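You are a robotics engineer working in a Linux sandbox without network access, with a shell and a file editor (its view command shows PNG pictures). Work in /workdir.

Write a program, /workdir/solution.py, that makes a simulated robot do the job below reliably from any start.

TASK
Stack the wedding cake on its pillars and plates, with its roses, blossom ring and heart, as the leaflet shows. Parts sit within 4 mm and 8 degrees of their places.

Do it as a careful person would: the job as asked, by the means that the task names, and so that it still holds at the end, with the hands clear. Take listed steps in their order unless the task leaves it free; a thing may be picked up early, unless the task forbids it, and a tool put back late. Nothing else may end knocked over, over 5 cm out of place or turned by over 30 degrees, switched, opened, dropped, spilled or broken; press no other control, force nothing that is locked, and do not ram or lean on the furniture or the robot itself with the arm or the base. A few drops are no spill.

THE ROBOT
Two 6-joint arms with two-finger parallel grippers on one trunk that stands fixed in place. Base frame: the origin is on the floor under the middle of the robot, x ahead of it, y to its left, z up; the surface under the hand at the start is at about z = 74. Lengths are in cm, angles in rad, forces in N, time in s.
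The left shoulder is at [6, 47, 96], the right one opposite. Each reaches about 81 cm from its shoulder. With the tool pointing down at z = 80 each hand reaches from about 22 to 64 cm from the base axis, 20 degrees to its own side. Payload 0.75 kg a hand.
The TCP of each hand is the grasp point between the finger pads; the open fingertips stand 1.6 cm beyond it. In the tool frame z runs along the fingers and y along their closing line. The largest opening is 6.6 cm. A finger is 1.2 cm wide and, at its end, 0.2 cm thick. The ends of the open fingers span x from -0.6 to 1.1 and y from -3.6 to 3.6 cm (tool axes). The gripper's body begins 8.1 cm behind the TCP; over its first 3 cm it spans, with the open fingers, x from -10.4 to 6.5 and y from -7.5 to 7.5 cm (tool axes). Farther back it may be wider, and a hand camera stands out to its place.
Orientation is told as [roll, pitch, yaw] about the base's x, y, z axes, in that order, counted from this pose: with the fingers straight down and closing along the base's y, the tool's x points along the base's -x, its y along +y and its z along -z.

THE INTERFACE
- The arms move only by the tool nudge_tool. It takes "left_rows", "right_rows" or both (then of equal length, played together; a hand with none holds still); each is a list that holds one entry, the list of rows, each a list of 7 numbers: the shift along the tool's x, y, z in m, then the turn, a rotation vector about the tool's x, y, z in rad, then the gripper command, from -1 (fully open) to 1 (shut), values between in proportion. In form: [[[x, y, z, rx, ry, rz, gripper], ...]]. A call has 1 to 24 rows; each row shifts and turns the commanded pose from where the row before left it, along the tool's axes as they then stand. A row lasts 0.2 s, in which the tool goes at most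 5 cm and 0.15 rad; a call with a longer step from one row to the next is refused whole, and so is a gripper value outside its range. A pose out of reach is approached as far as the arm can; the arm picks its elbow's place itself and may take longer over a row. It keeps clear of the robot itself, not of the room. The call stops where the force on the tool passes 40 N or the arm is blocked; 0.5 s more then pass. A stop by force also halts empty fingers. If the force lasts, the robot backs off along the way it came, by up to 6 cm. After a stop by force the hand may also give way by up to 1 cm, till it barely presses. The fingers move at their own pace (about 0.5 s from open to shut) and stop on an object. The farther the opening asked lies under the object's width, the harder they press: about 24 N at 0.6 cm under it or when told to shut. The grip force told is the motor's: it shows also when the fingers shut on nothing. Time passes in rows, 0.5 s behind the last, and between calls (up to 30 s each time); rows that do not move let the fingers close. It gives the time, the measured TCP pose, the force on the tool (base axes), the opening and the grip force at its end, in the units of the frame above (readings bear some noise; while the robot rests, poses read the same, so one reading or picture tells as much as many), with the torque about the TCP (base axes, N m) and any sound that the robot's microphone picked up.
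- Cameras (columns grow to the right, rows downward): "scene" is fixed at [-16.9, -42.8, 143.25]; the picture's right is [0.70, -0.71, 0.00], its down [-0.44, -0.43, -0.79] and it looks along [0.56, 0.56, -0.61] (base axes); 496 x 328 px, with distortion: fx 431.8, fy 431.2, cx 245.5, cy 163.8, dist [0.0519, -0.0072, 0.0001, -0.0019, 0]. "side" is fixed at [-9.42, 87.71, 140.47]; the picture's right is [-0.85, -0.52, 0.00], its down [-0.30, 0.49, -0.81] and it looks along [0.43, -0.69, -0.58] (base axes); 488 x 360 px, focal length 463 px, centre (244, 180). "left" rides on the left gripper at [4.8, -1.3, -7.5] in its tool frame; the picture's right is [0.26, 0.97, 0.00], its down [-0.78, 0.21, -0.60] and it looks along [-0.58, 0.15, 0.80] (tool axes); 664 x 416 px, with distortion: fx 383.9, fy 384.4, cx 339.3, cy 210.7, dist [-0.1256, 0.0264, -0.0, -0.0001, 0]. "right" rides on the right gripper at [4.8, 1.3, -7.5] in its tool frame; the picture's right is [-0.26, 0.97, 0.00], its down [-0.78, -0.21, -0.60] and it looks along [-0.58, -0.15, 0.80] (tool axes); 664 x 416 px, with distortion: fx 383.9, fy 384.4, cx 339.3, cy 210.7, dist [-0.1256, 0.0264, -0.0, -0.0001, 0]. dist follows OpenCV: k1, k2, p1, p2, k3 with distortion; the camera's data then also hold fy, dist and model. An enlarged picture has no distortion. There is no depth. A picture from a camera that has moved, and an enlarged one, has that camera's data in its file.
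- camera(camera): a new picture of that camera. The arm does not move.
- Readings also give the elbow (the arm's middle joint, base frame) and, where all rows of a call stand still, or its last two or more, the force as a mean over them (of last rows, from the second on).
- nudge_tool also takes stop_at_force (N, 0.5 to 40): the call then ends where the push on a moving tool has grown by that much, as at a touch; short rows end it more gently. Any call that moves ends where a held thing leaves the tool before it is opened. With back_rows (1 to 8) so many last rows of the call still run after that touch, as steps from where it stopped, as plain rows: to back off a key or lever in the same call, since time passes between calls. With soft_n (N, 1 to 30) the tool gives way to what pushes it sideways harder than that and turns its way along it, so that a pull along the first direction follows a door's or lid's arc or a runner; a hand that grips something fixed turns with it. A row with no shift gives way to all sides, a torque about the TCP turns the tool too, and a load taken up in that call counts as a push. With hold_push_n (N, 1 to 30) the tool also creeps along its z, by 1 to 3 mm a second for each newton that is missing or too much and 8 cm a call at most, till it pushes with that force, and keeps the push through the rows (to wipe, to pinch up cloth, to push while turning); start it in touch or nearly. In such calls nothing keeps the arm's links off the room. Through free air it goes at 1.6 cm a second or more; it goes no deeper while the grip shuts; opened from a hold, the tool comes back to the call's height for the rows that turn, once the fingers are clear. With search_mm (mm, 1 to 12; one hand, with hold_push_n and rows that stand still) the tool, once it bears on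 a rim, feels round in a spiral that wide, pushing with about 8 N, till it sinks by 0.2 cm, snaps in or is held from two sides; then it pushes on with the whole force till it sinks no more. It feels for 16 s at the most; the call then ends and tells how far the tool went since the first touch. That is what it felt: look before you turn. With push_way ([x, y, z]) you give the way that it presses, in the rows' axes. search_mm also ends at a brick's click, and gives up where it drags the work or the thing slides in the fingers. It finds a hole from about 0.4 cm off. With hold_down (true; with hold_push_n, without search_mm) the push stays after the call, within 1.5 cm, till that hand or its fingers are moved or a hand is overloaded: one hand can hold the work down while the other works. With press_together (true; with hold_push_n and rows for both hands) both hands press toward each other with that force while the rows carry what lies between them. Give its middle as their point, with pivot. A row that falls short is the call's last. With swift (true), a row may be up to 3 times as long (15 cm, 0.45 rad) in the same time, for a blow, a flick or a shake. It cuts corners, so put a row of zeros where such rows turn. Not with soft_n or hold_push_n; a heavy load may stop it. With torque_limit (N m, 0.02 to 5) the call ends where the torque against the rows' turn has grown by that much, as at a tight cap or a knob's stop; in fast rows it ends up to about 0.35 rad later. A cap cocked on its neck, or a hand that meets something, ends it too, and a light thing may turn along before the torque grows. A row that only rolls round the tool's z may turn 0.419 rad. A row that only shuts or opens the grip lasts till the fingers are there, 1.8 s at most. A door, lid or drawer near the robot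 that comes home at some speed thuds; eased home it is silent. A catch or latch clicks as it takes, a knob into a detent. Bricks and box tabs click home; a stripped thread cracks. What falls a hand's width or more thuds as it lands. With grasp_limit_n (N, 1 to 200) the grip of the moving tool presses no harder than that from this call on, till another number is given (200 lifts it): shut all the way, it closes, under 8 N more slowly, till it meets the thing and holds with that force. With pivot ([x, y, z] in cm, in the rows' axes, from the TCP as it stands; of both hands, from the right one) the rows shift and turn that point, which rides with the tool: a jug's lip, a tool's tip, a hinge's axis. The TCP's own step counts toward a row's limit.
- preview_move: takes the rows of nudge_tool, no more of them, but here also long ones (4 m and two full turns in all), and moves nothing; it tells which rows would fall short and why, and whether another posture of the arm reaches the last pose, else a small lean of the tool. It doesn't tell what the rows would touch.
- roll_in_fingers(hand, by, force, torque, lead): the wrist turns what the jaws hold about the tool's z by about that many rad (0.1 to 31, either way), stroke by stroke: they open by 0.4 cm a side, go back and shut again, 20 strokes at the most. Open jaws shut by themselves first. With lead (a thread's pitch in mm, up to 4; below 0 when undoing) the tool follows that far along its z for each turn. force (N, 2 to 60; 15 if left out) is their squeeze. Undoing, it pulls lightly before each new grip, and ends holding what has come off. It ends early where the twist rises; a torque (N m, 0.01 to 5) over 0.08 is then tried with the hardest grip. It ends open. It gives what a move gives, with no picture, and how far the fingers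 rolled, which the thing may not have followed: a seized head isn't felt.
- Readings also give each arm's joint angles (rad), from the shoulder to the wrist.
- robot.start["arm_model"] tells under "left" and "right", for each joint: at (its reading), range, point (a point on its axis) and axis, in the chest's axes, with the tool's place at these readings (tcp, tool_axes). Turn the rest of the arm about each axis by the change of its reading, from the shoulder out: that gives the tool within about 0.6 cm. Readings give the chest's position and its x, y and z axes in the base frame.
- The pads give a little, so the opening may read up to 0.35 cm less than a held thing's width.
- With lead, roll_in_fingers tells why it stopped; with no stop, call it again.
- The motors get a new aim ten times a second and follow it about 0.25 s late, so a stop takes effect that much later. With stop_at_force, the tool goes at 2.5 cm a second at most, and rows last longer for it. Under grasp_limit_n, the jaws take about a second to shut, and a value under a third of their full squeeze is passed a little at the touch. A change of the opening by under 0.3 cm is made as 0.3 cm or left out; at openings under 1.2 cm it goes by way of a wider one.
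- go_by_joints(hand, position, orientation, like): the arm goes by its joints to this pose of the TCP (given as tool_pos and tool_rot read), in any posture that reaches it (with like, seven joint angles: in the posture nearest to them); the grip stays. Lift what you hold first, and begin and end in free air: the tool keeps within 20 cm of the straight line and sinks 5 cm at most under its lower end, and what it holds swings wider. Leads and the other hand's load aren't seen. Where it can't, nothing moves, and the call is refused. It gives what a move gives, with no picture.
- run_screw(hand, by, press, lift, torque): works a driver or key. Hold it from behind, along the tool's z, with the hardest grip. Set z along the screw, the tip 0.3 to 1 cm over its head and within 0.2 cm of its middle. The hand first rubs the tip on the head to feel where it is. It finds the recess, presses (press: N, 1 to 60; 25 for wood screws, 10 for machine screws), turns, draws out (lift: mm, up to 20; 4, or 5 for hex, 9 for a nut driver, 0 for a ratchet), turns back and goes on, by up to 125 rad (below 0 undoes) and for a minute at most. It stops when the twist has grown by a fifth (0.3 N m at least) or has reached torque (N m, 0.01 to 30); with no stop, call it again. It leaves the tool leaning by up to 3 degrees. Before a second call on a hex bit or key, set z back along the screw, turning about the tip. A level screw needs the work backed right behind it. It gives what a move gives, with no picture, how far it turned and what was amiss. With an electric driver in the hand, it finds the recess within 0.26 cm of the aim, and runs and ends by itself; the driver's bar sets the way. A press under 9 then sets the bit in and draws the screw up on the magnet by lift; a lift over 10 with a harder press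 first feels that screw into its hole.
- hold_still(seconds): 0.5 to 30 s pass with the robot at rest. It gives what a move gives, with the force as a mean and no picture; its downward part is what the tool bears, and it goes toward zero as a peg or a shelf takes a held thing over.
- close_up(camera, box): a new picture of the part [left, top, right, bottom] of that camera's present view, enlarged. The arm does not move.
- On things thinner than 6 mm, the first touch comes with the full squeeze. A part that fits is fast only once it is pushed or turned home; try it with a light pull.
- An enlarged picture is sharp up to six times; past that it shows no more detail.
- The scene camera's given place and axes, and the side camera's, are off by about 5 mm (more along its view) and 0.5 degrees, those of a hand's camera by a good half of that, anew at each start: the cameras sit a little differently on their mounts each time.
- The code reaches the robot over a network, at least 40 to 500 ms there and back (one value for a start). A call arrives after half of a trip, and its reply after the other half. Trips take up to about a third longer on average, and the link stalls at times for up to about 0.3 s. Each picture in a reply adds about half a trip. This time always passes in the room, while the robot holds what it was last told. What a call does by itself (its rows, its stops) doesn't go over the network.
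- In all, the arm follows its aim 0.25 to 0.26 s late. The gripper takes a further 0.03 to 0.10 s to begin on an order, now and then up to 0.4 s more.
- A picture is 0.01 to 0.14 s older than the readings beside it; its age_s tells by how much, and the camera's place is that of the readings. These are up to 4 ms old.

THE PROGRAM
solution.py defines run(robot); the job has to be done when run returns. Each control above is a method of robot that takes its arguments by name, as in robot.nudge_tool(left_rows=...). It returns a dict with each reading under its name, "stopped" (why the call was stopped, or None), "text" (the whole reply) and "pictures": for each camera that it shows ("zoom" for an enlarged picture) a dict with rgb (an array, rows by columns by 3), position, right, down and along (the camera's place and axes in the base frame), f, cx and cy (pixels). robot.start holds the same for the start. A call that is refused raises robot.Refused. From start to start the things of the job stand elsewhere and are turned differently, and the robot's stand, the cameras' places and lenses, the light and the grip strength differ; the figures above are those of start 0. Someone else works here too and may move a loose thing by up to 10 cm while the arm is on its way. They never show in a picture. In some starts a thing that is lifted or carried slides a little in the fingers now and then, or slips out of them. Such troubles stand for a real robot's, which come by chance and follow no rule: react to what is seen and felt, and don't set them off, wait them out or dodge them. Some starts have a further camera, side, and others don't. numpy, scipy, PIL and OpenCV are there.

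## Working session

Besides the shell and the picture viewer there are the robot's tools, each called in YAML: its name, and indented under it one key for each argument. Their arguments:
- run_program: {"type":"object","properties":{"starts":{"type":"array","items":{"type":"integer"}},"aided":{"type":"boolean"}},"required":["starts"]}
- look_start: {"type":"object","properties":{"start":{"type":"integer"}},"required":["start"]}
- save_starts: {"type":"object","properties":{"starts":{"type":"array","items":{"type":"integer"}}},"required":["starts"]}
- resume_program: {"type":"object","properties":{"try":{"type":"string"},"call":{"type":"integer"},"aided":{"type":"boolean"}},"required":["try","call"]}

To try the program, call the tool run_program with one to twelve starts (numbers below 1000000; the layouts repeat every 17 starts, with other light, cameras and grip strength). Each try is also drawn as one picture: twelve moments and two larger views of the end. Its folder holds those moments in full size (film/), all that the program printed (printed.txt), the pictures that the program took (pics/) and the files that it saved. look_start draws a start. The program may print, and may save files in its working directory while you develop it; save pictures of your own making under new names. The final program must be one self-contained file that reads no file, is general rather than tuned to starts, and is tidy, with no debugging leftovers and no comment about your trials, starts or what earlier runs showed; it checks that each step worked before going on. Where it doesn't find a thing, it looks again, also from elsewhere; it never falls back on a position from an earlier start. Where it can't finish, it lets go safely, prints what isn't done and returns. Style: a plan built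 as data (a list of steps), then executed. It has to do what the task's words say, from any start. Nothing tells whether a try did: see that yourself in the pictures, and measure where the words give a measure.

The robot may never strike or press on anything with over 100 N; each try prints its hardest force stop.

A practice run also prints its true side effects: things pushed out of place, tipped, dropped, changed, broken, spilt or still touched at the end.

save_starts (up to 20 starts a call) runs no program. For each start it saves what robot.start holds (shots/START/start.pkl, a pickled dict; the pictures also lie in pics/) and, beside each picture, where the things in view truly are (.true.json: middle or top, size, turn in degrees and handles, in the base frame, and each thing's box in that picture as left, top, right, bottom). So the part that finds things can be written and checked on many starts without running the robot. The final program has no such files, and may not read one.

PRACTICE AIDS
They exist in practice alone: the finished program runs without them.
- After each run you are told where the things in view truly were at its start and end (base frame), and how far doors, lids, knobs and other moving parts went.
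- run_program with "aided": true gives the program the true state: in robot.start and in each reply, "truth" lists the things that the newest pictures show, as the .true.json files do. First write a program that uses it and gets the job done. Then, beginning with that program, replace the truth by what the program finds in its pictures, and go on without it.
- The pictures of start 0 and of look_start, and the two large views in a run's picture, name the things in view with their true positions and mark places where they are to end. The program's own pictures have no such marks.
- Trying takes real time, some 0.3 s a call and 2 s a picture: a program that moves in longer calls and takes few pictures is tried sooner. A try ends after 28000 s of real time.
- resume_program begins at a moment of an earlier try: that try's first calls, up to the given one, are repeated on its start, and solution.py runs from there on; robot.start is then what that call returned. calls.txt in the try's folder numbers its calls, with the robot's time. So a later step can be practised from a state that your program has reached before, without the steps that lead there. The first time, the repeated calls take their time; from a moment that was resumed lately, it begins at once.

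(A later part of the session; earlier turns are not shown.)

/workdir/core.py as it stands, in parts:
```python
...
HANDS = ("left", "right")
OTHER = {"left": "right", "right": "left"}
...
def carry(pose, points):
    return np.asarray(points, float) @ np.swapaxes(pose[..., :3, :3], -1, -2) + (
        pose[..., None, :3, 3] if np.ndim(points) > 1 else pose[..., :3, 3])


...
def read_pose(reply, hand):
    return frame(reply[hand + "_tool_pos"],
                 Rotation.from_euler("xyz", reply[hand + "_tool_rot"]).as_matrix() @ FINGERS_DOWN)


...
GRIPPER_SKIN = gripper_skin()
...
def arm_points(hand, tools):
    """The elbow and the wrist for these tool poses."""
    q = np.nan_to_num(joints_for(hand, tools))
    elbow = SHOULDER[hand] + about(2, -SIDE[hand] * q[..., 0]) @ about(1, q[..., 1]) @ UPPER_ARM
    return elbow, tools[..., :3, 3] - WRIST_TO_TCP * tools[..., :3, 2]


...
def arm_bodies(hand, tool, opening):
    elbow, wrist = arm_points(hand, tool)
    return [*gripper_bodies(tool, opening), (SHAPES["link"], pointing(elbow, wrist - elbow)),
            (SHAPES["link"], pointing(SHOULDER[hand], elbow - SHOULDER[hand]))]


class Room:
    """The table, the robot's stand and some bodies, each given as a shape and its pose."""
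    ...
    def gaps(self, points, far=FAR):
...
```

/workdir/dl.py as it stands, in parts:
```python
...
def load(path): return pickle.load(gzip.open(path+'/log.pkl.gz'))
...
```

```bash
cd /workdir && cat t56.py; python t56.py runs/026_start63 484 496; ls runs/026_start63 runs/026_start63/film; grep -n "^49[0-3]" runs/026_start63/calls.txt | cut -c1-300
```

```text
from dl import *
path=sys.argv[1];L=load(path)[0]
for i in range(int(sys.argv[2]),int(sys.argv[3])):
    n,k,r=L[i]
    if n!='close_up':
        h='left' if 'left_rows' in k else 'right'
        print(i,n,h,len(k.get(h+'_rows',[[]])[0]),r[h+'_tool_pos'],r[h+'_tool_rot'],r[h+'_force'],r[h+'_gripper_width'],'q',r[h+'_joint angles'],(r['stopped'] or '')[:30],r.get('heard'))
    else: print(i,n,k)
484 nudge_tool left 2 [38.01, 3.0, 79.83] [0.016, -0.604, 0.082] [-5.0, 10.8, 2.9] 1.8 q [1.14, 0.77, 0.0, 1.41, -0.752, 0.906, 1.688]  None
485 nudge_tool left 9 [38.11, 2.9, 82.67] [0.012, -0.606, 0.08] [1.5, -3.1, -8.3] 1.8 q [1.14, 0.717, 0.0, 1.401, -0.726, 0.946, 1.639]  None
486 nudge_tool left 24 [29.19, 22.94, 105.31] [-0.039, -0.604, 0.634] [7.2, -15.5, 3.0] 1.8 q [1.147, -0.084, 0.0, 1.808, -0.597, 1.524, 1.831]  None
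487 nudge_tool left 14 [35.89, 21.85, 99.32] [-0.045, -0.59, 0.916] [-10.9, 12.8, -3.9] 1.8 q [0.979, 0.187, 0.0, 1.669, -0.574, 1.464, 1.997]  None
488 nudge_tool right 24 [24.59, 10.02, 99.9] [0.901, -0.649, -0.597] [-1.3, -16.3, -0.7] 6.6 q [1.496, 0.513, 0.0, 1.377, -1.155, 0.899, 2.381]  None
489 nudge_tool right 7 [21.68, 16.87, 93.48] [0.968, -0.613, -0.581] [-2.1, -19.7, 2.8] 6.6 q [1.548, 0.789, 0.0, 1.127, -1.222, 0.86, 2.489]  None
490 close_up {'camera': 'right', 'box': [243, 61, 519, 234]}
491 nudge_tool right 24 [20.26, 14.15, 110.67] [0.979, -0.621, -0.583] [1.8, 2.1, -6.5] 6.6 q [1.576, 0.557, 0.0, 0.969, -0.991, 1.059, 2.077]  None
492 nudge_tool right 24 [20.23, 14.14, 110.8] [0.983, -0.62, -0.585] [1.2, 4.7, -6.3] 6.6 q [1.576, 0.555, 0.0, 0.967, -0.991, 1.059, 2.077]  None
493 nudge_tool right 24 [20.23, 14.14, 110.93] [0.984, -0.618, -0.585] [1.2, 5.0, -4.1] 6.6 q [1.576, 0.553, 0.0, 0.965, -0.991, 1.059, 2.077]  None
494 nudge_tool right 24 [20.21, 14.11, 111.03] [0.986, -0.616, -0.586] [0.3, 6.4, -4.9] 6.6 q [1.576, 0.553, 0.0, 0.963, -0.991, 1.059, 2.077]  None
495 nudge_tool right 24 [20.2, 14.12, 111.11] [0.988, -0.616, -0.588] [0.8, 7.2, -2.2] 6.6 q [1.578, 0.552, 0.0, 0.963, -0.991, 1.061, 2.077]  None
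runs/026_start63:
calls.txt
film
film.png
log.pkl.gz
notes.txt
pics
printed.txt
solution.py
survey.pkl

runs/026_start63/film:
00_0s.png
01_36s.png
02_82s.png
03_110s.png
04_170s.png
05_263s.png
06_365s.png
07_512s.png
08_707s.png
09_830s.png
10_976s.png
11_1114s.png
490:490 1065.1 s close_up
491:491 1068.0 s nudge_tool
492:492 1070.2 s nudge_tool
493:493 1072.4 s nudge_tool
```

View /workdir/runs/026_start63/film/11_1114s.png

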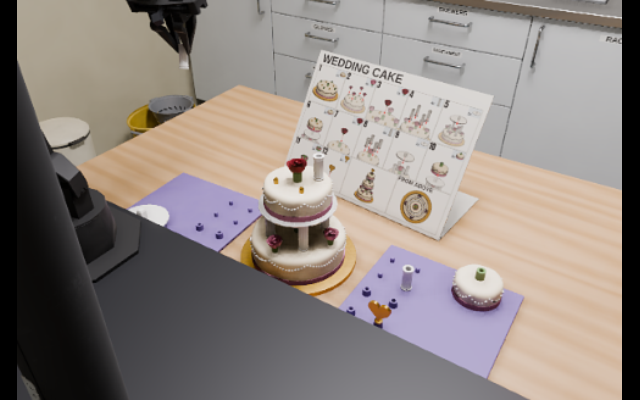

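```bash
cd /workdir && cat src/a_frames.py src/c_shapes.py; python - <<'E'
from dl import *
L=load('runs/026_start63')[0]
for i in range(486,508):
    n,k,r=L[i]
    if n=='close_up': continue
    print(i,n,list(k.keys()),{kk:r[kk] for kk in r if 'elbow' in kk or 'tool_pos' in kk or 'joint' in kk})
print(L[491][2].get('text'))
E
```

```text
"""Stacks the wedding cake as its leaflet shows.

Everything is found in the hand cameras' pictures by fitting solid models to their edges. A survey
calibrates both arms on the bottom tier and finds the parts. Each part is then grasped, held over
its place, measured there by both cameras, lowered in, released and checked. Lengths are in cm.
"""
import itertools
from contextlib import suppress
from dataclasses import dataclass, replace

import cv2
import numpy as np
from scipy import ndimage
from scipy.optimize import least_squares, linear_sum_assignment
from scipy.spatial.transform import Rotation

HANDS = ("left", "right")
OTHER = {"left": "right", "right": "left"}
UP = np.array([0.0, 0.0, 1.0])
TABLE = 74.0
TRAY_TOP = TABLE + 0.8
WIDE_OPEN = 6.6
PAD = np.array([0.3, 0.0, 1.2])


# ---------------------------------------------------------------- frames

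def unit(v):
    return v / (np.linalg.norm(v, axis=-1, keepdims=True) + 1e-12)


def cross(a, b):
    return a[..., [1, 2, 0]] * b[..., [2, 0, 1]] - a[..., [2, 0, 1]] * b[..., [1, 2, 0]]


def about(axis, angle):
    """Rotation matrices about the x, y or z axis (0, 1, 2)."""
    c, s = np.cos(angle), np.sin(angle)
    i, j = (axis + 1) % 3, (axis + 2) % 3
    turn = np.zeros(np.shape(angle) + (3, 3))
    turn[..., axis, axis] = 1
    turn[..., i, i] = turn[..., j, j] = c
    turn[..., j, i], turn[..., i, j] = s, -s
    return turn


def frame(place=(0, 0, 0), turn=np.eye(3)):
    place = np.asarray(place, float)
    pose = np.zeros(np.broadcast_shapes(place.shape[:-1], turn.shape[:-2]) + (4, 4))
    pose[..., :3, :3], pose[..., :3, 3], pose[..., 3, 3] = turn, place, 1
    return pose


def standing(place, yaw=0.0):
    return frame(place, about(2, yaw))


def pointing(place, axis):
    """A frame whose z runs along the axis and whose y is level."""
    axis = unit(np.asarray(axis, float))
    return frame(place, about(2, np.arctan2(axis[1], axis[0])) @ about(1, np.arccos(np.clip(axis[2], -1, 1))))


def inverse(pose):
    back = np.swapaxes(pose[..., :3, :3], -1, -2)
    return frame(-(back @ pose[..., :3, 3:])[..., 0], back)


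def carry(pose, points):
    return np.asarray(points, float) @ np.swapaxes(pose[..., :3, :3], -1, -2) + (
        pose[..., None, :3, 3] if np.ndim(points) > 1 else pose[..., :3, 3])


def shifted(pose, shift):
    moved = pose.copy()
    moved[..., :3, 3] += shift
    return moved


def twisted(pose, twist):
    """Shifts a pose by twist[:3] and turns it about its own origin by twist[3:]."""
    return frame(pose[:3, 3] + twist[:3], cv2.Rodrigues(np.array(twist[3:], float))[0] @ pose[:3, :3])


def twist_between(start, end):
    turn = Rotation.from_matrix(end[:3, :3] @ start[:3, :3].T).as_rotvec()
    return np.r_[end[:3, 3] - start[:3, 3], turn]


def apart(one, two):
    """How unlike two poses are, in cm, with a turn counted at the length of a hand."""
    return np.linalg.norm(twist_between(one, two) * [1, 1, 1, 12, 12, 12])


def yaw_of(pose):
    return np.arctan2(pose[1, 0] - pose[0, 1], pose[0, 0] + pose[1, 1])


def lean_of(pose):
    return np.arccos(np.clip(pose[2, 2], -1, 1))


def wrapped(angle, period=2 * np.pi):
    return (angle + period / 2) % period - period / 2


def circle(radius, count, phase=0.0):
    angles = phase + 2 * np.pi * np.arange(count) / count
    return radius * np.c_[np.cos(angles), np.sin(angles)]


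# ---------------------------------------------------------------- kinematics

SHOULDER = {"left": np.array([6.0, 47.0, 96.0]), "right": np.array([6.0, -47.0, 96.0])}
SIDE = {"left": 1, "right": -1}
UPPER_ARM, FOREARM, WRIST_TO_TCP = np.array([5.955, 0.0, 30.0]), 30.0, 19.97
JOINT_LOW = np.array([-3.054, -1.815, 0.035, -3.054, -1.833, -3.054])
JOINT_HIGH = np.array([3.054, 1.222, 3.107, 3.054, 2.199, 3.054])
FLANGE_TO_TOOL = np.array([[0, 0, 1.0], [0, 1, 0], [-1, 0, 0]])
FINGERS_DOWN = np.diag([-1.0, 1.0, -1.0])


def chain(hand, q):
    """The tool's pose, and each joint's axis and a point on it."""
    sign = -SIDE[hand]
    waist = about(2, sign * q[0])
    upper = waist @ about(1, q[1])
    fore = upper @ about(1, q[2] - np.pi / 2)
    rolled = fore @ about(0, sign * q[3])
    bent = rolled @ about(1, q[4])
    elbow = SHOULDER[hand] + upper @ UPPER_ARM
    wrist = elbow + fore[:, 0] * FOREARM
    tool = frame(wrist + bent[:, 0] * WRIST_TO_TCP, bent @ about(0, sign * q[5]) @ FLANGE_TO_TOOL)
    axes = np.array([sign * UP, waist[:, 1], waist[:, 1], sign * fore[:, 0], rolled[:, 1], sign * bent[:, 0]])
    return tool, axes, np.array([SHOULDER[hand], SHOULDER[hand], elbow, wrist, wrist, wrist])


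def joints_for(hand, tool):
    """Elbow-up joint angles for tool poses; NaN where they are out of reach."""
    sign = -SIDE[hand]
    wrist = tool[..., :3, 3] - tool[..., :3, 2] * WRIST_TO_TCP - SHOULDER[hand]
    waist, radius = np.arctan2(wrist[..., 1], wrist[..., 0]), np.hypot(wrist[..., 0], wrist[..., 1])
    upper, kink = np.linalg.norm(UPPER_ARM), np.arctan2(UPPER_ARM[0], UPPER_ARM[2])
    cosine = ((wrist ** 2).sum(-1) - upper ** 2 - FOREARM ** 2) / (2 * upper * FOREARM)
    bend = np.arccos(np.where(abs(cosine) <= 1, cosine, np.nan))
    shoulder = (np.arctan2(radius, wrist[..., 2]) - kink
                - np.arctan2(FOREARM * np.sin(bend), upper + FOREARM * np.cos(bend)))
    fore = about(2, waist) @ about(1, shoulder + bend + kink - np.pi / 2)
    rest = np.swapaxes(fore, -1, -2) @ tool[..., :3, :3] @ FLANGE_TO_TOOL.T
    return np.stack([sign * waist, shoulder, bend + kink,
                     sign * np.arctan2(rest[..., 1, 0], -rest[..., 2, 0]),
                     np.arccos(np.clip(rest[..., 0, 0], -1, 1)),
                     sign * np.arctan2(rest[..., 0, 1], rest[..., 0, 2])], -1)


def tool_turn(heading, tilt, roll=0.0):
    """Fingers tilted from straight down toward the heading; at roll 0 the camera is underneath."""
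    return about(2, heading) @ about(1, -np.asarray(tilt)) @ FINGERS_DOWN @ about(2, roll)


def read_pose(reply, hand):
    return frame(reply[hand + "_tool_pos"],
                 Rotation.from_euler("xyz", reply[hand + "_tool_rot"]).as_matrix() @ FINGERS_DOWN)


def camera_pose(picture):
    axes = np.array([picture["right"], picture["down"], picture["along"]], float).T
    return frame(picture["position"], Rotation.from_matrix(axes).as_matrix())


class Calibration:
    """Where an arm's tool and camera truly are: joint offsets, sag under gravity and the camera's seat."""

    SPREAD = np.r_[[0.02] * 3, [0.04] * 3, 0.0005, 0.001, 0.02, 0.02, [0.3] * 3, [0.008] * 3]

    def __init__(self, hand, mount):
        self.hand, self.given_mount = hand, mount
        self.values = np.zeros(16)
        self.info = np.diag(self.SPREAD ** -2.0)

    def loads(self, q):
        tool, axes, points = chain(self.hand, q)
        masses = ((0.8, (points[1] + points[2]) / 2, 2), (0.9, (points[2] + points[3]) / 2, 3),
                  (1.0, points[3] + 8 * tool[:3, 2] - tool[:3, 0], 6))
        torque = np.zeros(6)
        for mass, centre, carriers in masses:
            torque[:carriers] += (cross(centre - points, -0.0981 * mass * UP) * axes).sum(1)[:carriers]
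        return np.diag(torque)[:, 1:5]

    def offsets(self, q):
        return self.values[:6] + self.loads(q) @ self.values[6:10]

    def tool(self, q):
        return chain(self.hand, q + self.offsets(q))[0]

    def joints(self, tool):
        """The joint readings at which the tool truly has this pose; for many poses, without the sag."""
        q = joints_for(self.hand, tool) - self.values[:6]
        return q - self.loads(q) @ self.values[6:10] if q.ndim == 1 else q

    def mount(self):
        return twisted(self.given_mount, self.values[10:])

    def sensitivity(self, q):
        """How the values move the tool, and the camera besides, as twists about the TCP."""
        tool, axes, points = chain(self.hand, q + self.offsets(q))
        by_joint = np.vstack([cross(axes, tool[:3, 3] - points).T, axes.T])
        turn = tool[:3, :3]
        seat = np.zeros((6, 16))
        seat[:3, 10:13] = seat[3:, 13:] = turn
        seat[:3, 13:] = cross(turn @ self.mount()[:3, 3], turn.T).T
        return np.hstack([by_joint, by_joint @ self.loads(q), np.zeros((6, 6))]), seat

    def error(self):
        return self.values

    def update(self, step):
        self.values = self.values + step



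# ---------------------------------------------------------------- the parts, the room and the grippers

STEM = 1.14
PLATE_FEET, PLATE_FACE = 0.77, 1.06
HEIGHT = {"long": 6.2, "short": 4.6, "large": 3.4, "small": 3.4, "pink": 3.1, "red": 3.6, "ring": 1.3, "heart": 5.05,
          "bottom": 8.3, "middle": 6.4, "top": 5.8}
ICING = {"bottom": 6.51, "middle": 4.58, "top": 3.9}
CUPS, CUP_RIM = circle(7.23, 4), 7.7
PEGS = {"bottom": circle(5.25, 4, np.pi / 4), "middle": circle(3.85, 4, np.pi / 4)}
TRAY_HALF, TRAY_CUP_RIM = np.array([12.5, 13.0]), 0.8 + 1.2
TRAY_CUPS = {"left": np.array([[-8.3, -10.1], [-2.7, -10.1], [-2.7, -4.9]]),
             "right": np.array([[-8.3, 10.1], [-2.7, 10.1], [-2.7, 4.9], [-8.3, 4.9]])}
TRAY_PEGS = {hand: np.array([[x, -SIDE[hand] * y] for x in (2.5, 7.5) for y in (4.9, 10.1)]) for hand in HANDS}
LEAFLET_HALF = 22.2


def square(half):
    return oblong(-half, half, -half, half)


def peg(at, z, paint):
    return lathe([(0.42, z), (0.42, z + 0.65), (0.31, z + 0.94)], paint, at, 16, creases=[0])


def tier(kind, radius, base, ribbon, extras=(), marks=()):
    top, count = ICING[kind], int(24 + 2 * radius)
    icing = [(radius, ribbon), (radius, top - 0.5), (radius - 0.04, top - 0.3), (radius - 0.15, top - 0.15),
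             (radius - 0.3, top - 0.04), (radius - 0.5, top)]
    return Shape([lathe([(0.79, top), (0.79, HEIGHT[kind])], "green"),
                  lathe(icing, "white", count=count, weight=0.15, creases=[], step=0.6),
                  lathe([(radius + 0.25, base), (radius + 0.25, ribbon)], "pink", count=count, weight=0.3, step=0.6),
                  *(peg(at, top, "gold") for at in PEGS.get(kind, ())), *extras],
                 [mark(circle(0.38, 16), HEIGHT[kind], 1, "green"), *marks])


def pillar(length):
    return Shape([lathe([(0.99, 0), (0.99, 0.27)], "white", creases=[0]),
                  lathe([(0.99, length - 0.27), (0.99, length)], "white", creases=[1]),
                  lathe([(0.87, 0.27), (0.87, length - 0.27)], "white", creases=[], weight=0.5)],
                 [mark(circle(0.58, 16), 0, -1, "white"), mark(circle(0.58, 16), length, 1, "white")])


def plate(radius, feet):
    post = [ring_at(square(half), z) for half, z in ((0.71, PLATE_FACE), (0.71, 2.97), (0.51, 3.4))]
    return Shape([lathe([(radius, PLATE_FEET), (radius, PLATE_FACE)], "white", count=48, weight=0.3, step=0.5),
                  Solid(post, "white"),
                  *(lathe([(0.19, 0), (0.42, 0.29), (0.42, PLATE_FEET)], "white", at, 16, creases=[]) for at in feet)])


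def stem(paint):
    return lathe([(0.1, 0), (0.2, 0.32), (0.2, STEM)], paint, count=12, creases=[], weight=2, step=0.1)


def rose(paint, bloom):
    return Shape([stem("green"), lathe([(0.66, STEM), (0.66, STEM + 0.3)], "green", creases=[0]),
                  lathe(bloom, paint, creases=[], weight=0.2)])


def heart():
    angles = np.linspace(-0.51, 2.55, 12)
    x, z = np.vstack([[0, 1.72], np.c_[0.89 + 1.07 * np.cos(angles), 4.01 + 1.07 * np.sin(angles)]]).T
    lobes = []
    for side in (1, -1):
        lobe = Solid([np.c_[side * x, np.full(len(x), side * y), z] for y in (0.29, -0.29)], "gold", weight=0.6)
        lobe.edges = lobe.edges[side * lobe.edges[:, 0] > 0.1]
        lobes.append(lobe)
    return Shape([stem("gold"), lathe([(0.67, STEM), (0.67, STEM + 0.23)], "gold", creases=[]), *lobes])


def tray(hand):
    x, y = TRAY_HALF
    return Shape([block(-x, x, -y, y, 0, 0.8, "purple", step=0.7, creases=[1], weight=0.5),
                  *(lathe([(0.67, 0.8), (0.67, TRAY_CUP_RIM)], "purple", at, 12, weight=0) for at in TRAY_CUPS[hand]),
                  *(lathe([(0.42, 0.8), (0.42, 1.74)], "purple", at, 8, weight=0) for at in TRAY_PEGS[hand])])


def finger(side):
    """One finger in the tool frame, with the jaws shut."""
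    def mirrored(*rings):
        return (np.array(rings) * [1, side, 1])[:, ::side]

    root = ring_at(np.array([[-2.18, 0.55], [1.53, 0.55], [1.89, 2.6], [-2.28, 2.6]]), -3.9)
    blade = Solid(mirrored(root, ring_at(oblong(-0.19, 0.81, 0.01, 0.14), 1.6)), "dark", step=0.15)
    blade.edges[:, 12] = 0
    blade.edges = blade.edges[blade.edges[:, 2] > -2.2]
    x, z = (circle(1.2, 12) + [1.45, -5.15]).T
    knuckle = mirrored(*(np.c_[x, np.full(12, y), z] for y in (2.65, 0.74)))
    heel = mirrored(ring_at(oblong(-3.0, 1.6, 0.8, 2.8), -8.1), ring_at(oblong(-2.3, 1.6, 0.55, 2.7), -3.9))
    return Shape([blade, Solid(knuckle, "dark", weight=0), Solid(heel, "dark", weight=0)])


def blocks(*sizes):
    """A shape that only takes up room and hides things."""
    return Shape([block(*size, "dark", weight=0, step=100) for size in sizes])


TIER_HOLE = mark(square(0.74), 0, -1, "white", 3)
SHAPES = {
    "bottom": tier("bottom", 8.8, 1.0, 2.02,
                   [lathe([(11.2, 0), (11.2, 1.0)], "gold", count=48, weight=0.3, step=0.8),
                    *(lathe([(0.67, ICING["bottom"]), (0.67, CUP_RIM)], "green", at) for at in CUPS)],
                   [mark(circle(0.39, 16) + at, CUP_RIM, 1, "green") for at in CUPS]),
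    "middle": tier("middle", 5.97, 0, 1.09, marks=[TIER_HOLE]),
    "top": tier("top", 3.9, 0, 1.0, marks=[TIER_HOLE]),
    "long": pillar(HEIGHT["long"]),
    "short": pillar(HEIGHT["short"]),
    "large": plate(7.18, PEGS["bottom"]),
    "small": plate(5.15, PEGS["middle"]),
    "pink": rose("pink", [(0.68, 1.34), (1.09, 1.9), (1.33, 2.69), (0.7, 3.0)]),
    "red": rose("red", [(0.79, 1.34), (1.35, 2.07), (1.58, 2.98), (0.85, 3.5)]),
    "ring": Hoop([lathe([(1.88, 0), (1.88, 0.85)], "green", count=24, creases=[0], weight=0.5),
                  lathe([(1.95, 0.85), (1.95, 1.1), (1.1, HEIGHT["ring"] - 0.01)], "pink", weight=0)],
                 [mark(circle(1.05, 20), 0, -1, "dark"), mark(circle(0.86, 20), HEIGHT["ring"], 1, "dark", 2)], 0.76),
    "heart": heart(),
    "left tray": tray("left"),
    "right tray": tray("right"),
    "leaflet": Shape([Solid([ring_at(oblong(x, x + 0.3, -LEAFLET_HALF, LEAFLET_HALF), z)
                             for x, z in ((0, 0.1), (15.25, 26.5))], "white", step=1.0),
                      Solid([ring_at(oblong(x, 15.4, -LEAFLET_HALF - 1.5, LEAFLET_HALF + 1.5), z)
                             for x, z in ((0.4, 0.2), (15.3, 26))], "white", weight=0, step=100)]),
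    "finger+": finger(1),
    "finger-": finger(-1),
    "hand": blocks((-2.2, 2.2, -7.5, 7.5, -10.5, -7.5), (-3.4, 3.4, -3, 3, -22, -8.5),
                   (-10.4, -3.4, -2.3, 2.3, -13, -9.3), (2.2, 6.5, -2.3, 2.3, -9.5, -7.3)),
    "link": blocks((-3.2, 3.2, -3.2, 3.2, -3, 33)),
    "stand": Shape([block(-25, 18.1, -62, 62, 70, 83, "dark", weight=0, step=100),
                    *(lathe([(9.7, 83), (9.7, 93), (7, 100)], "dark", at[:2], 12, weight=0) for at in SHOULDER.values())]),
}
486 nudge_tool ['left_rows'] {'left_tool_pos': [29.19, 22.94, 105.31], 'left_joint angles': [1.147, -0.084, 0.0, 1.808, -0.597, 1.524, 1.831], 'left_elbow': [7.41, 43.9, 126.41], 'right_tool_pos': [40.41, -52.36, 107.4], 'right_joint angles': [-0.182, -0.188, 0.0, 1.752, 0.047, 1.347, -0.042], 'right_elbow': [6.19, -47.0, 126.6], "left joints allow a turn about the tool's z of": [4.887, -1.222]}
487 nudge_tool ['left_rows'] {'left_tool_pos': [35.89, 21.85, 99.32], 'left_joint angles': [0.979, 0.187, 0.0, 1.669, -0.574, 1.464, 1.997], 'left_elbow': [12.41, 37.5, 124.39], 'right_tool_pos': [40.4, -52.36, 107.42], 'right_joint angles': [-0.182, -0.19, 0.0, 1.752, 0.047, 1.347, -0.042], 'right_elbow': [6.19, -47.0, 126.6], "left joints allow a turn about the tool's z of": [5.061, -1.047]}
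488 nudge_tool ['right_rows'] {'left_tool_pos': [36.01, 21.77, 99.41], 'left_joint angles': [0.977, 0.188, 0.0, 1.663, -0.574, 1.464, 1.997], 'left_elbow': [12.4, 37.48, 124.31], 'right_tool_pos': [24.59, 10.02, 99.9], 'right_joint angles': [1.496, 0.513, 0.0, 1.377, -1.155, 0.899, 2.381], 'right_elbow': [7.5, -27.09, 119.21], "right joints allow a turn about the tool's z of": [0.524, -5.411]}
489 nudge_tool ['right_rows'] {'left_tool_pos': [36.04, 21.75, 99.42], 'left_joint angles': [0.977, 0.19, 0.0, 1.663, -0.574, 1.464, 1.997], 'left_elbow': [12.4, 37.48, 124.31], 'right_tool_pos': [21.68, 16.87, 93.48], 'right_joint angles': [1.548, 0.789, 0.0, 1.127, -1.222, 0.86, 2.489], 'right_elbow': [6.61, -21.48, 112.91], "right joints allow a turn about the tool's z of": [0.524, -5.411]}
491 nudge_tool ['right_rows'] {'left_tool_pos': [36.07, 21.73, 99.38], 'left_joint angles': [0.977, 0.19, 0.0, 1.662, -0.574, 1.463, 1.997], 'left_elbow': [12.4, 37.48, 124.31], 'right_tool_pos': [20.26, 14.15, 110.67], 'right_joint angles': [1.576, 0.557, 0.0, 0.969, -0.991, 1.059, 2.077], 'right_elbow': [5.89, -26.11, 118.28], "right joints allow a turn about the tool's z of": [0.0, -2.269]}
492 nudge_tool ['right_rows'] {'left_tool_pos': [36.09, 21.72, 99.38], 'left_joint angles': [0.977, 0.19, 0.0, 1.662, -0.574, 1.463, 1.997], 'left_elbow': [12.5, 37.41, 124.32], 'right_tool_pos': [20.23, 14.14, 110.8], 'right_joint angles': [1.576, 0.555, 0.0, 0.967, -0.991, 1.059, 2.077], 'right_elbow': [5.88, -26.09, 118.41], "right joints allow a turn about the tool's z of": [0.0, -2.269]}
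493 nudge_tool ['right_rows'] {'left_tool_pos': [36.11, 21.71, 99.37], 'left_joint angles': [0.977, 0.192, 0.0, 1.662, -0.574, 1.463, 1.995], 'left_elbow': [12.5, 37.41, 124.32], 'right_tool_pos': [20.23, 14.14, 110.93], 'right_joint angles': [1.576, 0.553, 0.0, 0.965, -0.991, 1.059, 2.077], 'right_elbow': [5.9, -26.21, 118.39], "right joints allow a turn about the tool's z of": [0.0, -2.269]}
494 nudge_tool ['right_rows'] {'left_tool_pos': [36.12, 21.71, 99.36], 'left_joint angles': [0.977, 0.192, 0.0, 1.66, -0.576, 1.463, 1.995], 'left_elbow': [12.5, 37.41, 124.32], 'right_tool_pos': [20.21, 14.11, 111.03], 'right_joint angles': [1.576, 0.553, 0.0, 0.963, -0.991, 1.059, 2.077], 'right_elbow': [5.9, -26.21, 118.39], "right joints allow a turn about the tool's z of": [0.0, -2.269]}
495 nudge_tool ['right_rows'] {'left_tool_pos': [36.13, 21.7, 99.39], 'left_joint angles': [0.977, 0.192, 0.0, 1.66, -0.576, 1.463, 1.995], 'left_elbow': [12.5, 37.41, 124.32], 'right_tool_pos': [20.2, 14.12, 111.11], 'right_joint angles': [1.578, 0.552, 0.0, 0.963, -0.991, 1.061, 2.077], 'right_elbow': [5.9, -26.21, 118.39], "right joints allow a turn about the tool's z of": [0.0, -2.269]}
496 nudge_tool ['right_rows'] {'left_tool_pos': [36.14, 21.7, 99.38], 'left_joint angles': [0.977, 0.192, 0.0, 1.66, -0.576, 1.463, 1.995], 'left_elbow': [12.5, 37.41, 124.32], 'right_tool_pos': [20.19, 14.1, 111.2], 'right_joint angles': [1.578, 0.55, 0.0, 0.963, -0.991, 1.061, 2.077], 'right_elbow': [5.91, -26.2, 118.51], "right joints allow a turn about the tool's z of": [0.0, -2.269]}
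497 nudge_tool ['right_rows'] {'left_tool_pos': [36.15, 21.7, 99.37], 'left_joint angles': [0.977, 0.192, 0.0, 1.66, -0.576, 1.463, 1.995], 'left_elbow': [12.5, 37.41, 124.32], 'right_tool_pos': [20.2, 14.08, 111.28], 'right_joint angles': [1.578, 0.55, 0.0, 0.962, -0.991, 1.061, 2.077], 'right_elbow': [5.93, -26.31, 118.52], "right joints allow a turn about the tool's z of": [0.0, -2.269]}
498 nudge_tool ['right_rows'] {'left_tool_pos': [36.15, 21.69, 99.36], 'left_joint angles': [0.976, 0.194, 0.0, 1.66, -0.576, 1.463, 1.995], 'left_elbow': [12.5, 37.41, 124.32], 'right_tool_pos': [20.18, 14.05, 111.34], 'right_joint angles': [1.578, 0.548, 0.0, 0.962, -0.991, 1.061, 2.077], 'right_elbow': [5.93, -26.31, 118.52], "right joints allow a turn about the tool's z of": [0.0, -2.269]}
499 nudge_tool ['right_rows'] {'left_tool_pos': [36.16, 21.69, 99.35], 'left_joint angles': [0.976, 0.194, 0.0, 1.66, -0.576, 1.463, 1.995], 'left_elbow': [12.5, 37.41, 124.32], 'right_tool_pos': [20.16, 14.05, 111.4], 'right_joint angles': [1.578, 0.548, 0.0, 0.962, -0.991, 1.061, 2.077], 'right_elbow': [5.93, -26.31, 118.52], "right joints allow a turn about the tool's z of": [0.0, -2.269]}
500 nudge_tool ['right_rows'] {'left_tool_pos': [36.16, 21.69, 99.32], 'left_joint angles': [0.976, 0.194, 0.0, 1.66, -0.576, 1.463, 1.995], 'left_elbow': [12.5, 37.41, 124.32], 'right_tool_pos': [20.18, 14.05, 111.47], 'right_joint angles': [1.578, 0.546, 0.0, 0.962, -0.99, 1.061, 2.077], 'right_elbow': [5.93, -26.31, 118.52], "right joints allow a turn about the tool's z of": [0.0, -2.269]}
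501 nudge_tool ['right_rows'] {'left_tool_pos': [36.16, 21.69, 99.31], 'left_joint angles': [0.976, 0.194, 0.0, 1.66, -0.576, 1.463, 1.995], 'left_elbow': [12.5, 37.41, 124.32], 'right_tool_pos': [20.17, 14.0, 111.52], 'right_joint angles': [1.578, 0.546, 0.0, 0.962, -0.99, 1.061, 2.077], 'right_elbow': [5.93, -26.31, 118.52], "right joints allow a turn about the tool's z of": [0.0, -2.269]}
502 nudge_tool ['right_rows'] {'left_tool_pos': [36.17, 21.69, 99.3], 'left_joint angles': [0.976, 0.194, 0.0, 1.66, -0.576, 1.463, 1.995], 'left_elbow': [12.5, 37.41, 124.32], 'right_tool_pos': [20.17, 13.99, 111.57], 'right_joint angles': [1.578, 0.545, 0.0, 0.962, -0.99, 1.063, 2.077], 'right_elbow': [5.92, -26.39, 118.61], "right joints allow a turn about the tool's z of": [0.0, -2.269]}
503 nudge_tool ['right_rows'] {'left_tool_pos': [36.17, 21.69, 99.29], 'left_joint angles': [0.976, 0.195, 0.0, 1.66, -0.576, 1.463, 1.995], 'left_elbow': [12.5, 37.29, 124.3], 'right_tool_pos': [20.16, 14.0, 111.62], 'right_joint angles': [1.578, 0.545, 0.0, 0.962, -0.99, 1.063, 2.077], 'right_elbow': [5.92, -26.39, 118.61], "right joints allow a turn about the tool's z of": [0.0, -2.269]}
504 nudge_tool ['right_rows'] {'left_tool_pos': [36.17, 21.69, 99.28], 'left_joint angles': [0.976, 0.195, 0.0, 1.66, -0.576, 1.463, 1.995], 'left_elbow': [12.5, 37.29, 124.3], 'right_tool_pos': [20.16, 13.99, 111.66], 'right_joint angles': [1.578, 0.543, 0.0, 0.962, -0.99, 1.063, 2.077], 'right_elbow': [5.92, -26.39, 118.61], "right joints allow a turn about the tool's z of": [0.0, -2.269]}
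505 nudge_tool ['right_rows'] {'left_tool_pos': [36.17, 21.69, 99.27], 'left_joint angles': [0.976, 0.195, 0.0, 1.66, -0.576, 1.463, 1.995], 'left_elbow': [12.5, 37.29, 124.3], 'right_tool_pos': [20.15, 13.97, 111.7], 'right_joint angles': [1.578, 0.543, 0.0, 0.962, -0.99, 1.063, 2.077], 'right_elbow': [5.92, -26.39, 118.61], "right joints allow a turn about the tool's z of": [0.0, -2.269]}
506 nudge_tool ['right_rows'] {'left_tool_pos': [36.18, 21.68, 99.26], 'left_joint angles': [0.976, 0.195, 0.0, 1.66, -0.576, 1.463, 1.995], 'left_elbow': [12.5, 37.29, 124.3], 'right_tool_pos': [20.15, 13.95, 111.74], 'right_joint angles': [1.578, 0.543, 0.0, 0.962, -0.99, 1.063, 2.077], 'right_elbow': [5.92, -26.39, 118.61], "right joints allow a turn about the tool's z of": [0.0, -2.269]}
507 nudge_tool ['left_rows'] {'left_tool_pos': [39.79, 47.33, 106.51], 'left_joint angles': [0.054, -0.257, 0.0, 1.861, -0.113, 1.255, 0.342], 'left_elbow': [4.08, 47.09, 126.5], 'right_tool_pos': [20.15, 13.95, 111.82], 'right_joint angles': [1.578, 0.541, 0.0, 0.962, -0.99, 1.063, 2.075], 'right_elbow': [5.91, -26.5, 118.71], "left joints allow a turn about the tool's z of": [3.316, -2.618]}
None
```

```bash
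cd /workdir && cat dl.py; grep -l "meet the other\|meet the" runs/*/notes.txt | head -20; grep -h "TROUBLE" runs/02*/notes.txt | sed 's/^[0-9]* //' | cut -c1-90 | sed 's/[0-9.]\+/N/g' | sort | uniq -c | sort -rn | head -20; cat > /tmp/g.py <<'E'
from dl import *
L=load('runs/026_start63')[0]
def seg(a,b,c,d):
    s=np.linspace(0,1,101)[:,None]
    P=a+s*(b-a);Q=c+s*(d-c)
    D=np.linalg.norm(P[:,None]-Q,axis=-1);i,j=np.unravel_index(D.argmin(),D.shape);return round(D.min(),1),i,j
for i in (488,489,491,492,500,506):
    r=L[i][2]
    T={h:read_pose(r,h) for h in HANDS}
    P={h:arm_points(h,T[h]) for h in HANDS}
    print(i,{h:np.round(P[h],1).tolist() for h in HANDS})
    for h in HANDS:
        o=OTHER[h]
        print('  ',h,'hand vs other fore',seg(P[h][1],T[h][:3,3],*P[o]),'hand/hand',seg(P[h][1],T[h][:3,3],P[o][1],T[o][:3,3]),'fore/fore',seg(*P[h],*P[o]),
          'model',Room(arm_bodies(o,T[o],r[o+'_gripper_width'])).gaps(carry(T[h],GRIPPER_SKIN[:,:3]+np.outer(GRIPPER_SKIN[:,3],[0,r[h+'_gripper_width'],0])),20).min())
print(L[491][2])
E
PYTHONPATH=. python /tmp/g.py
```

```text
import pickle,time,sys,os
from PIL import Image
import core
from core import *
np.set_printoptions(precision=2,suppress=True,linewidth=200)
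class Replay:
        s.L=pickle.load(open(path+'/log.pkl','rb'));s.start=s.L[0][2];s.k=0
    def __getattr__(s,n):
        def f(**k):
            s.k+=1
            if s.k>=len(s.L): raise EOFError
            assert s.L[s.k][0]==n,(s.k,n,s.L[s.k][0]);return s.L[s.k][2]
        return f
def rawviews(path):
    R=Replay(path);B=Bench(R);V=[]
    for n,k,r in R.L[1:]:
        if n=='close_up':
            a=B.arms[k['camera']];p=r['pictures']['zoom'];a.q=joints_for(a.hand,camera_pose(p)@inverse(a.calibration.given_mount))
            if a.balance is None: a.balance=white_balance(p['rgb'])
            V.append(View(a.hand,p,{h:e.posture() for h,e in B.arms.items()},a.balance))
        else:
            for a in B.arms.values():
                a.read(r)
                if a.hand+'_rows' in k: a.slack=Slack()
    return B,V,R.start.get('truth')
def draw(view,things,scene=(),z=1,box=None,fingers=False,gamma=1):
    im=(255*(view.image/255)**gamma).astype(np.uint8);x0=y0=0
    if box is not None: x0,y0,x1,y1=[int(b) for b in box];x0=max(x0,0);y0=max(y0,0);im=im[y0:y1,x0:x1]
    im=cv2.resize(im,None,fx=z,fy=z,interpolation=cv2.INTER_CUBIC if z>=1 else cv2.INTER_AREA)
    sc=list(dict.fromkeys([*scene,*things]))
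    for t in list(things)+(view.grippers if fingers else []):
        ln=view.outline(t,sc)
        for p in ln.pixels:
            cv2.circle(im,tuple(np.round(((p-[x0,y0]+0.5)*z-0.5)*16).astype(int).tolist()),10,(255,0,0) if t.holder is None else (0,255,255),-1,cv2.LINE_AA,4)
    return im
def grid(ims,out='view/a.png',cols=3):
    H=max(i.shape[0] for i in ims);W=max(i.shape[1] for i in ims);M=np.zeros((H*((len(ims)+cols-1)//cols),W*cols,3),np.uint8)
    for k,i in enumerate(ims): M[k//cols*H:k//cols*H+i.shape[0],k%cols*W:k%cols*W+i.shape[1]]=i
    Image.fromarray(M).save(out)
def truthpose(t):
    kind={'bot':'bottom','pin':'pink','red':'red','lon':'long','lar':'large','mid':'middle','sho':'short'}[t['name'][:3]]
    return kind,np.array(t['centre']),t
def calib(path):
    B,V,T=rawviews(path);F=[spot_cake(v) for v in V[:-16]];k=[i for i,f in enumerate(F) if f][0]
    B.cake=cake=Thing('bottom',F[k][0]).expect(spread([3,3,0.01],[0.001,0.001,0.1]));B.things=[cake];U={h:[] for h in HANDS}
    for h in HANDS:
        X=[]
        for v in [v for v in V[k+1:] if v.hand==h][:-8]:
            v.refresh();f=spot_cake(v)
            if f: X.append((v,*f[1:]));U[h].append(v)
        calibrate_on_marks(X,cake);fit(U[h],[cake],loose=[cake] if h=='left' else [],calibrate=True,slide=0.9,reach=(0.4,0.3,0.2))
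    C=U['left']+U['right'];fit(C,[cake],loose=[cake],calibrate=True)
    S=[v for h in HANDS for v in [v for v in V if v.hand==h][-8:]]
    for v in V: v.refresh()
    return B,C,S,T,k
import gzip,json
def _ts(s,d): s.__dict__.update(d);s.shape=SHAPES[s.kind]
Thing.__setstate__=_ts
def load(path): return pickle.load(gzip.open(path+'/log.pkl.gz'))
def picfile(path,LOG,call):
    F=sorted((f for f in os.listdir(path+'/pics') if f.endswith('_zoom.png')),key=lambda f:int(f.split('_')[0]))
    return f'{path}/pics/'+F[sum(n=='close_up' for n,_,_ in LOG[:call])]
def getfit(path,k,L=None):
    LOG,FITS=L or load(path);views,things,scene,loose,kw=pickle.loads(FITS[k][1])
    for v in views:
        rgb=np.array(Image.open(picfile(path,LOG,v.call)).convert('RGB'))
        v.image=cv2.convertScaleAbs(cv2.GaussianBlur(rgb.astype(np.float32),(0,0),0.8)*np.float32(v.balance/np.min(v.balance)))
    return views,things,scene,loose,kw
def showfit(path,ks,z=0.6,cols=4,pre=False,last=None,gamma=0.75):
    L=load(path);ims=[]
    for k in ks:
        views,things,scene,loose,kw=getfit(path,k,L)
        if not pre: fit(views,things,scene,loose,**kw)
        ims+=[draw(v,things,scene,z=z,gamma=gamma) for v in (views[-last:] if last else views)]
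    grid(ims,cols=cols)
class Replay2:
        s.path=path;s.L=load(path)[0];s.k=0;s.start=s.L[0][2]
        for c,p in s.start['pictures'].items(): p['rgb']=np.zeros(p['rgb'],np.uint8)
    def __getattr__(s,n):
        def f(**k):
            s.k+=1
            if s.k>=len(s.L): raise EOFError
            assert s.L[s.k][0]==n,(s.k,n,s.L[s.k][0]);r=s.L[s.k][2]
            if n=='close_up': r={'pictures':{'zoom':dict(r['pictures']['zoom'],rgb=np.array(Image.open(picfile(s.path,s.L,s.k)).convert('RGB')))}}
            return r
        return f
def state(path,k=-1,upto=None):
    """Job as it was at fit k, with the arms as read at call upto"""
    R=Replay2(path);L=load(path);J=Job(R);_,cal=pickle.load(open(path+'/survey.pkl','rb'))
    views,things,scene,loose,kw=getfit(path,k,L);fit(views,things,scene,loose,**kw)
    J.things=scene;J.cake=scene[0];J.unknown=[];J.doubt=(0.25,0.007);J.edge=max(18,J.cake.place[0]-20)
    for t in scene:
        if t.seat: t.seat=([s for s in PLAN if s.name==t.seat[0]][0],t.seat[1])
    for h,a in J.arms.items():
        a.calibration,a.balance=cal[h];a.held=next((t for t in scene if t.holder==h),None)
        for n,_,r in L[0][:upto]:
            if h+'_tool_pos' in r: a.read(r)
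    return J
runs/022_start46/notes.txt
runs/023_start34/notes.txt
runs/023_start46/notes.txt
runs/026_start63/notes.txt
     26 TROUBLE a part for the large plate was not found ['execute', 'advance', 'choose']
     23 TROUBLE a part for the blossom ring was not found ['execute', 'advance', 'choose']
     14 TROUBLE the right arm did not get there (row N (row N: the arm would meet the other arm; s
     13 TROUBLE no hand can take a part for the short pillars ['execute', 'advance']
     12 TROUBLE the left arm has no clear way ['execute', 'advance', 'pick', 'travel']
     11 TROUBLE a part for the short pillars was not found ['execute', 'advance', 'choose']
     11 TROUBLE a part for the middle tier was not found ['execute', 'advance', 'choose']
      8 TROUBLE a part (small) is not where it should be [N N N]  ['execute', 'advance
      7 TROUBLE a part for the short pillars was not found ['execute', 'advance']
      6 TROUBLE a part (short) is not where it should be [N N N]  ['execute', 'advance
      5 TROUBLE the left arm has no clear way ['execute', 'recover', 'rest', 'travel']
      5 TROUBLE the left arm has no clear way ['execute', 'advance', 'place', 'bring', 'travel']
      5 TROUBLE a part (heart) is not where it should be [ N  N N]  ['execute', 'adva
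      3 TROUBLE the left arm was stopped: stopped in row N (left hand): the force on the tool pass
      3 TROUBLE not all parts were found []
      3 TROUBLE a part (top) is not where it should be [N N N]  ['execute', 'advance',
      3 TROUBLE a part (short) is not where it should be [N -N N]  ['execute', 'recover
      3 TROUBLE a part (ring) is not where it should be [N N N]  ['execute', 'advance'
      3 TROUBLE a part (ring) is not where it should be [ N  N N]  ['execute', 'advan
      3 TROUBLE a part (red) is not where it should be [N N N]  ['execute', 'advance',Traceback (most recent call last):
  File "/tmp/g.py", line 1, in <module>
    from dl import *
  File "/workdir/dl.py", line 3, in <module>
    import core
  File "/workdir/core.py", line 11, in <module>
    import cv2
ModuleNotFoundError: No module named 'cv2'
```

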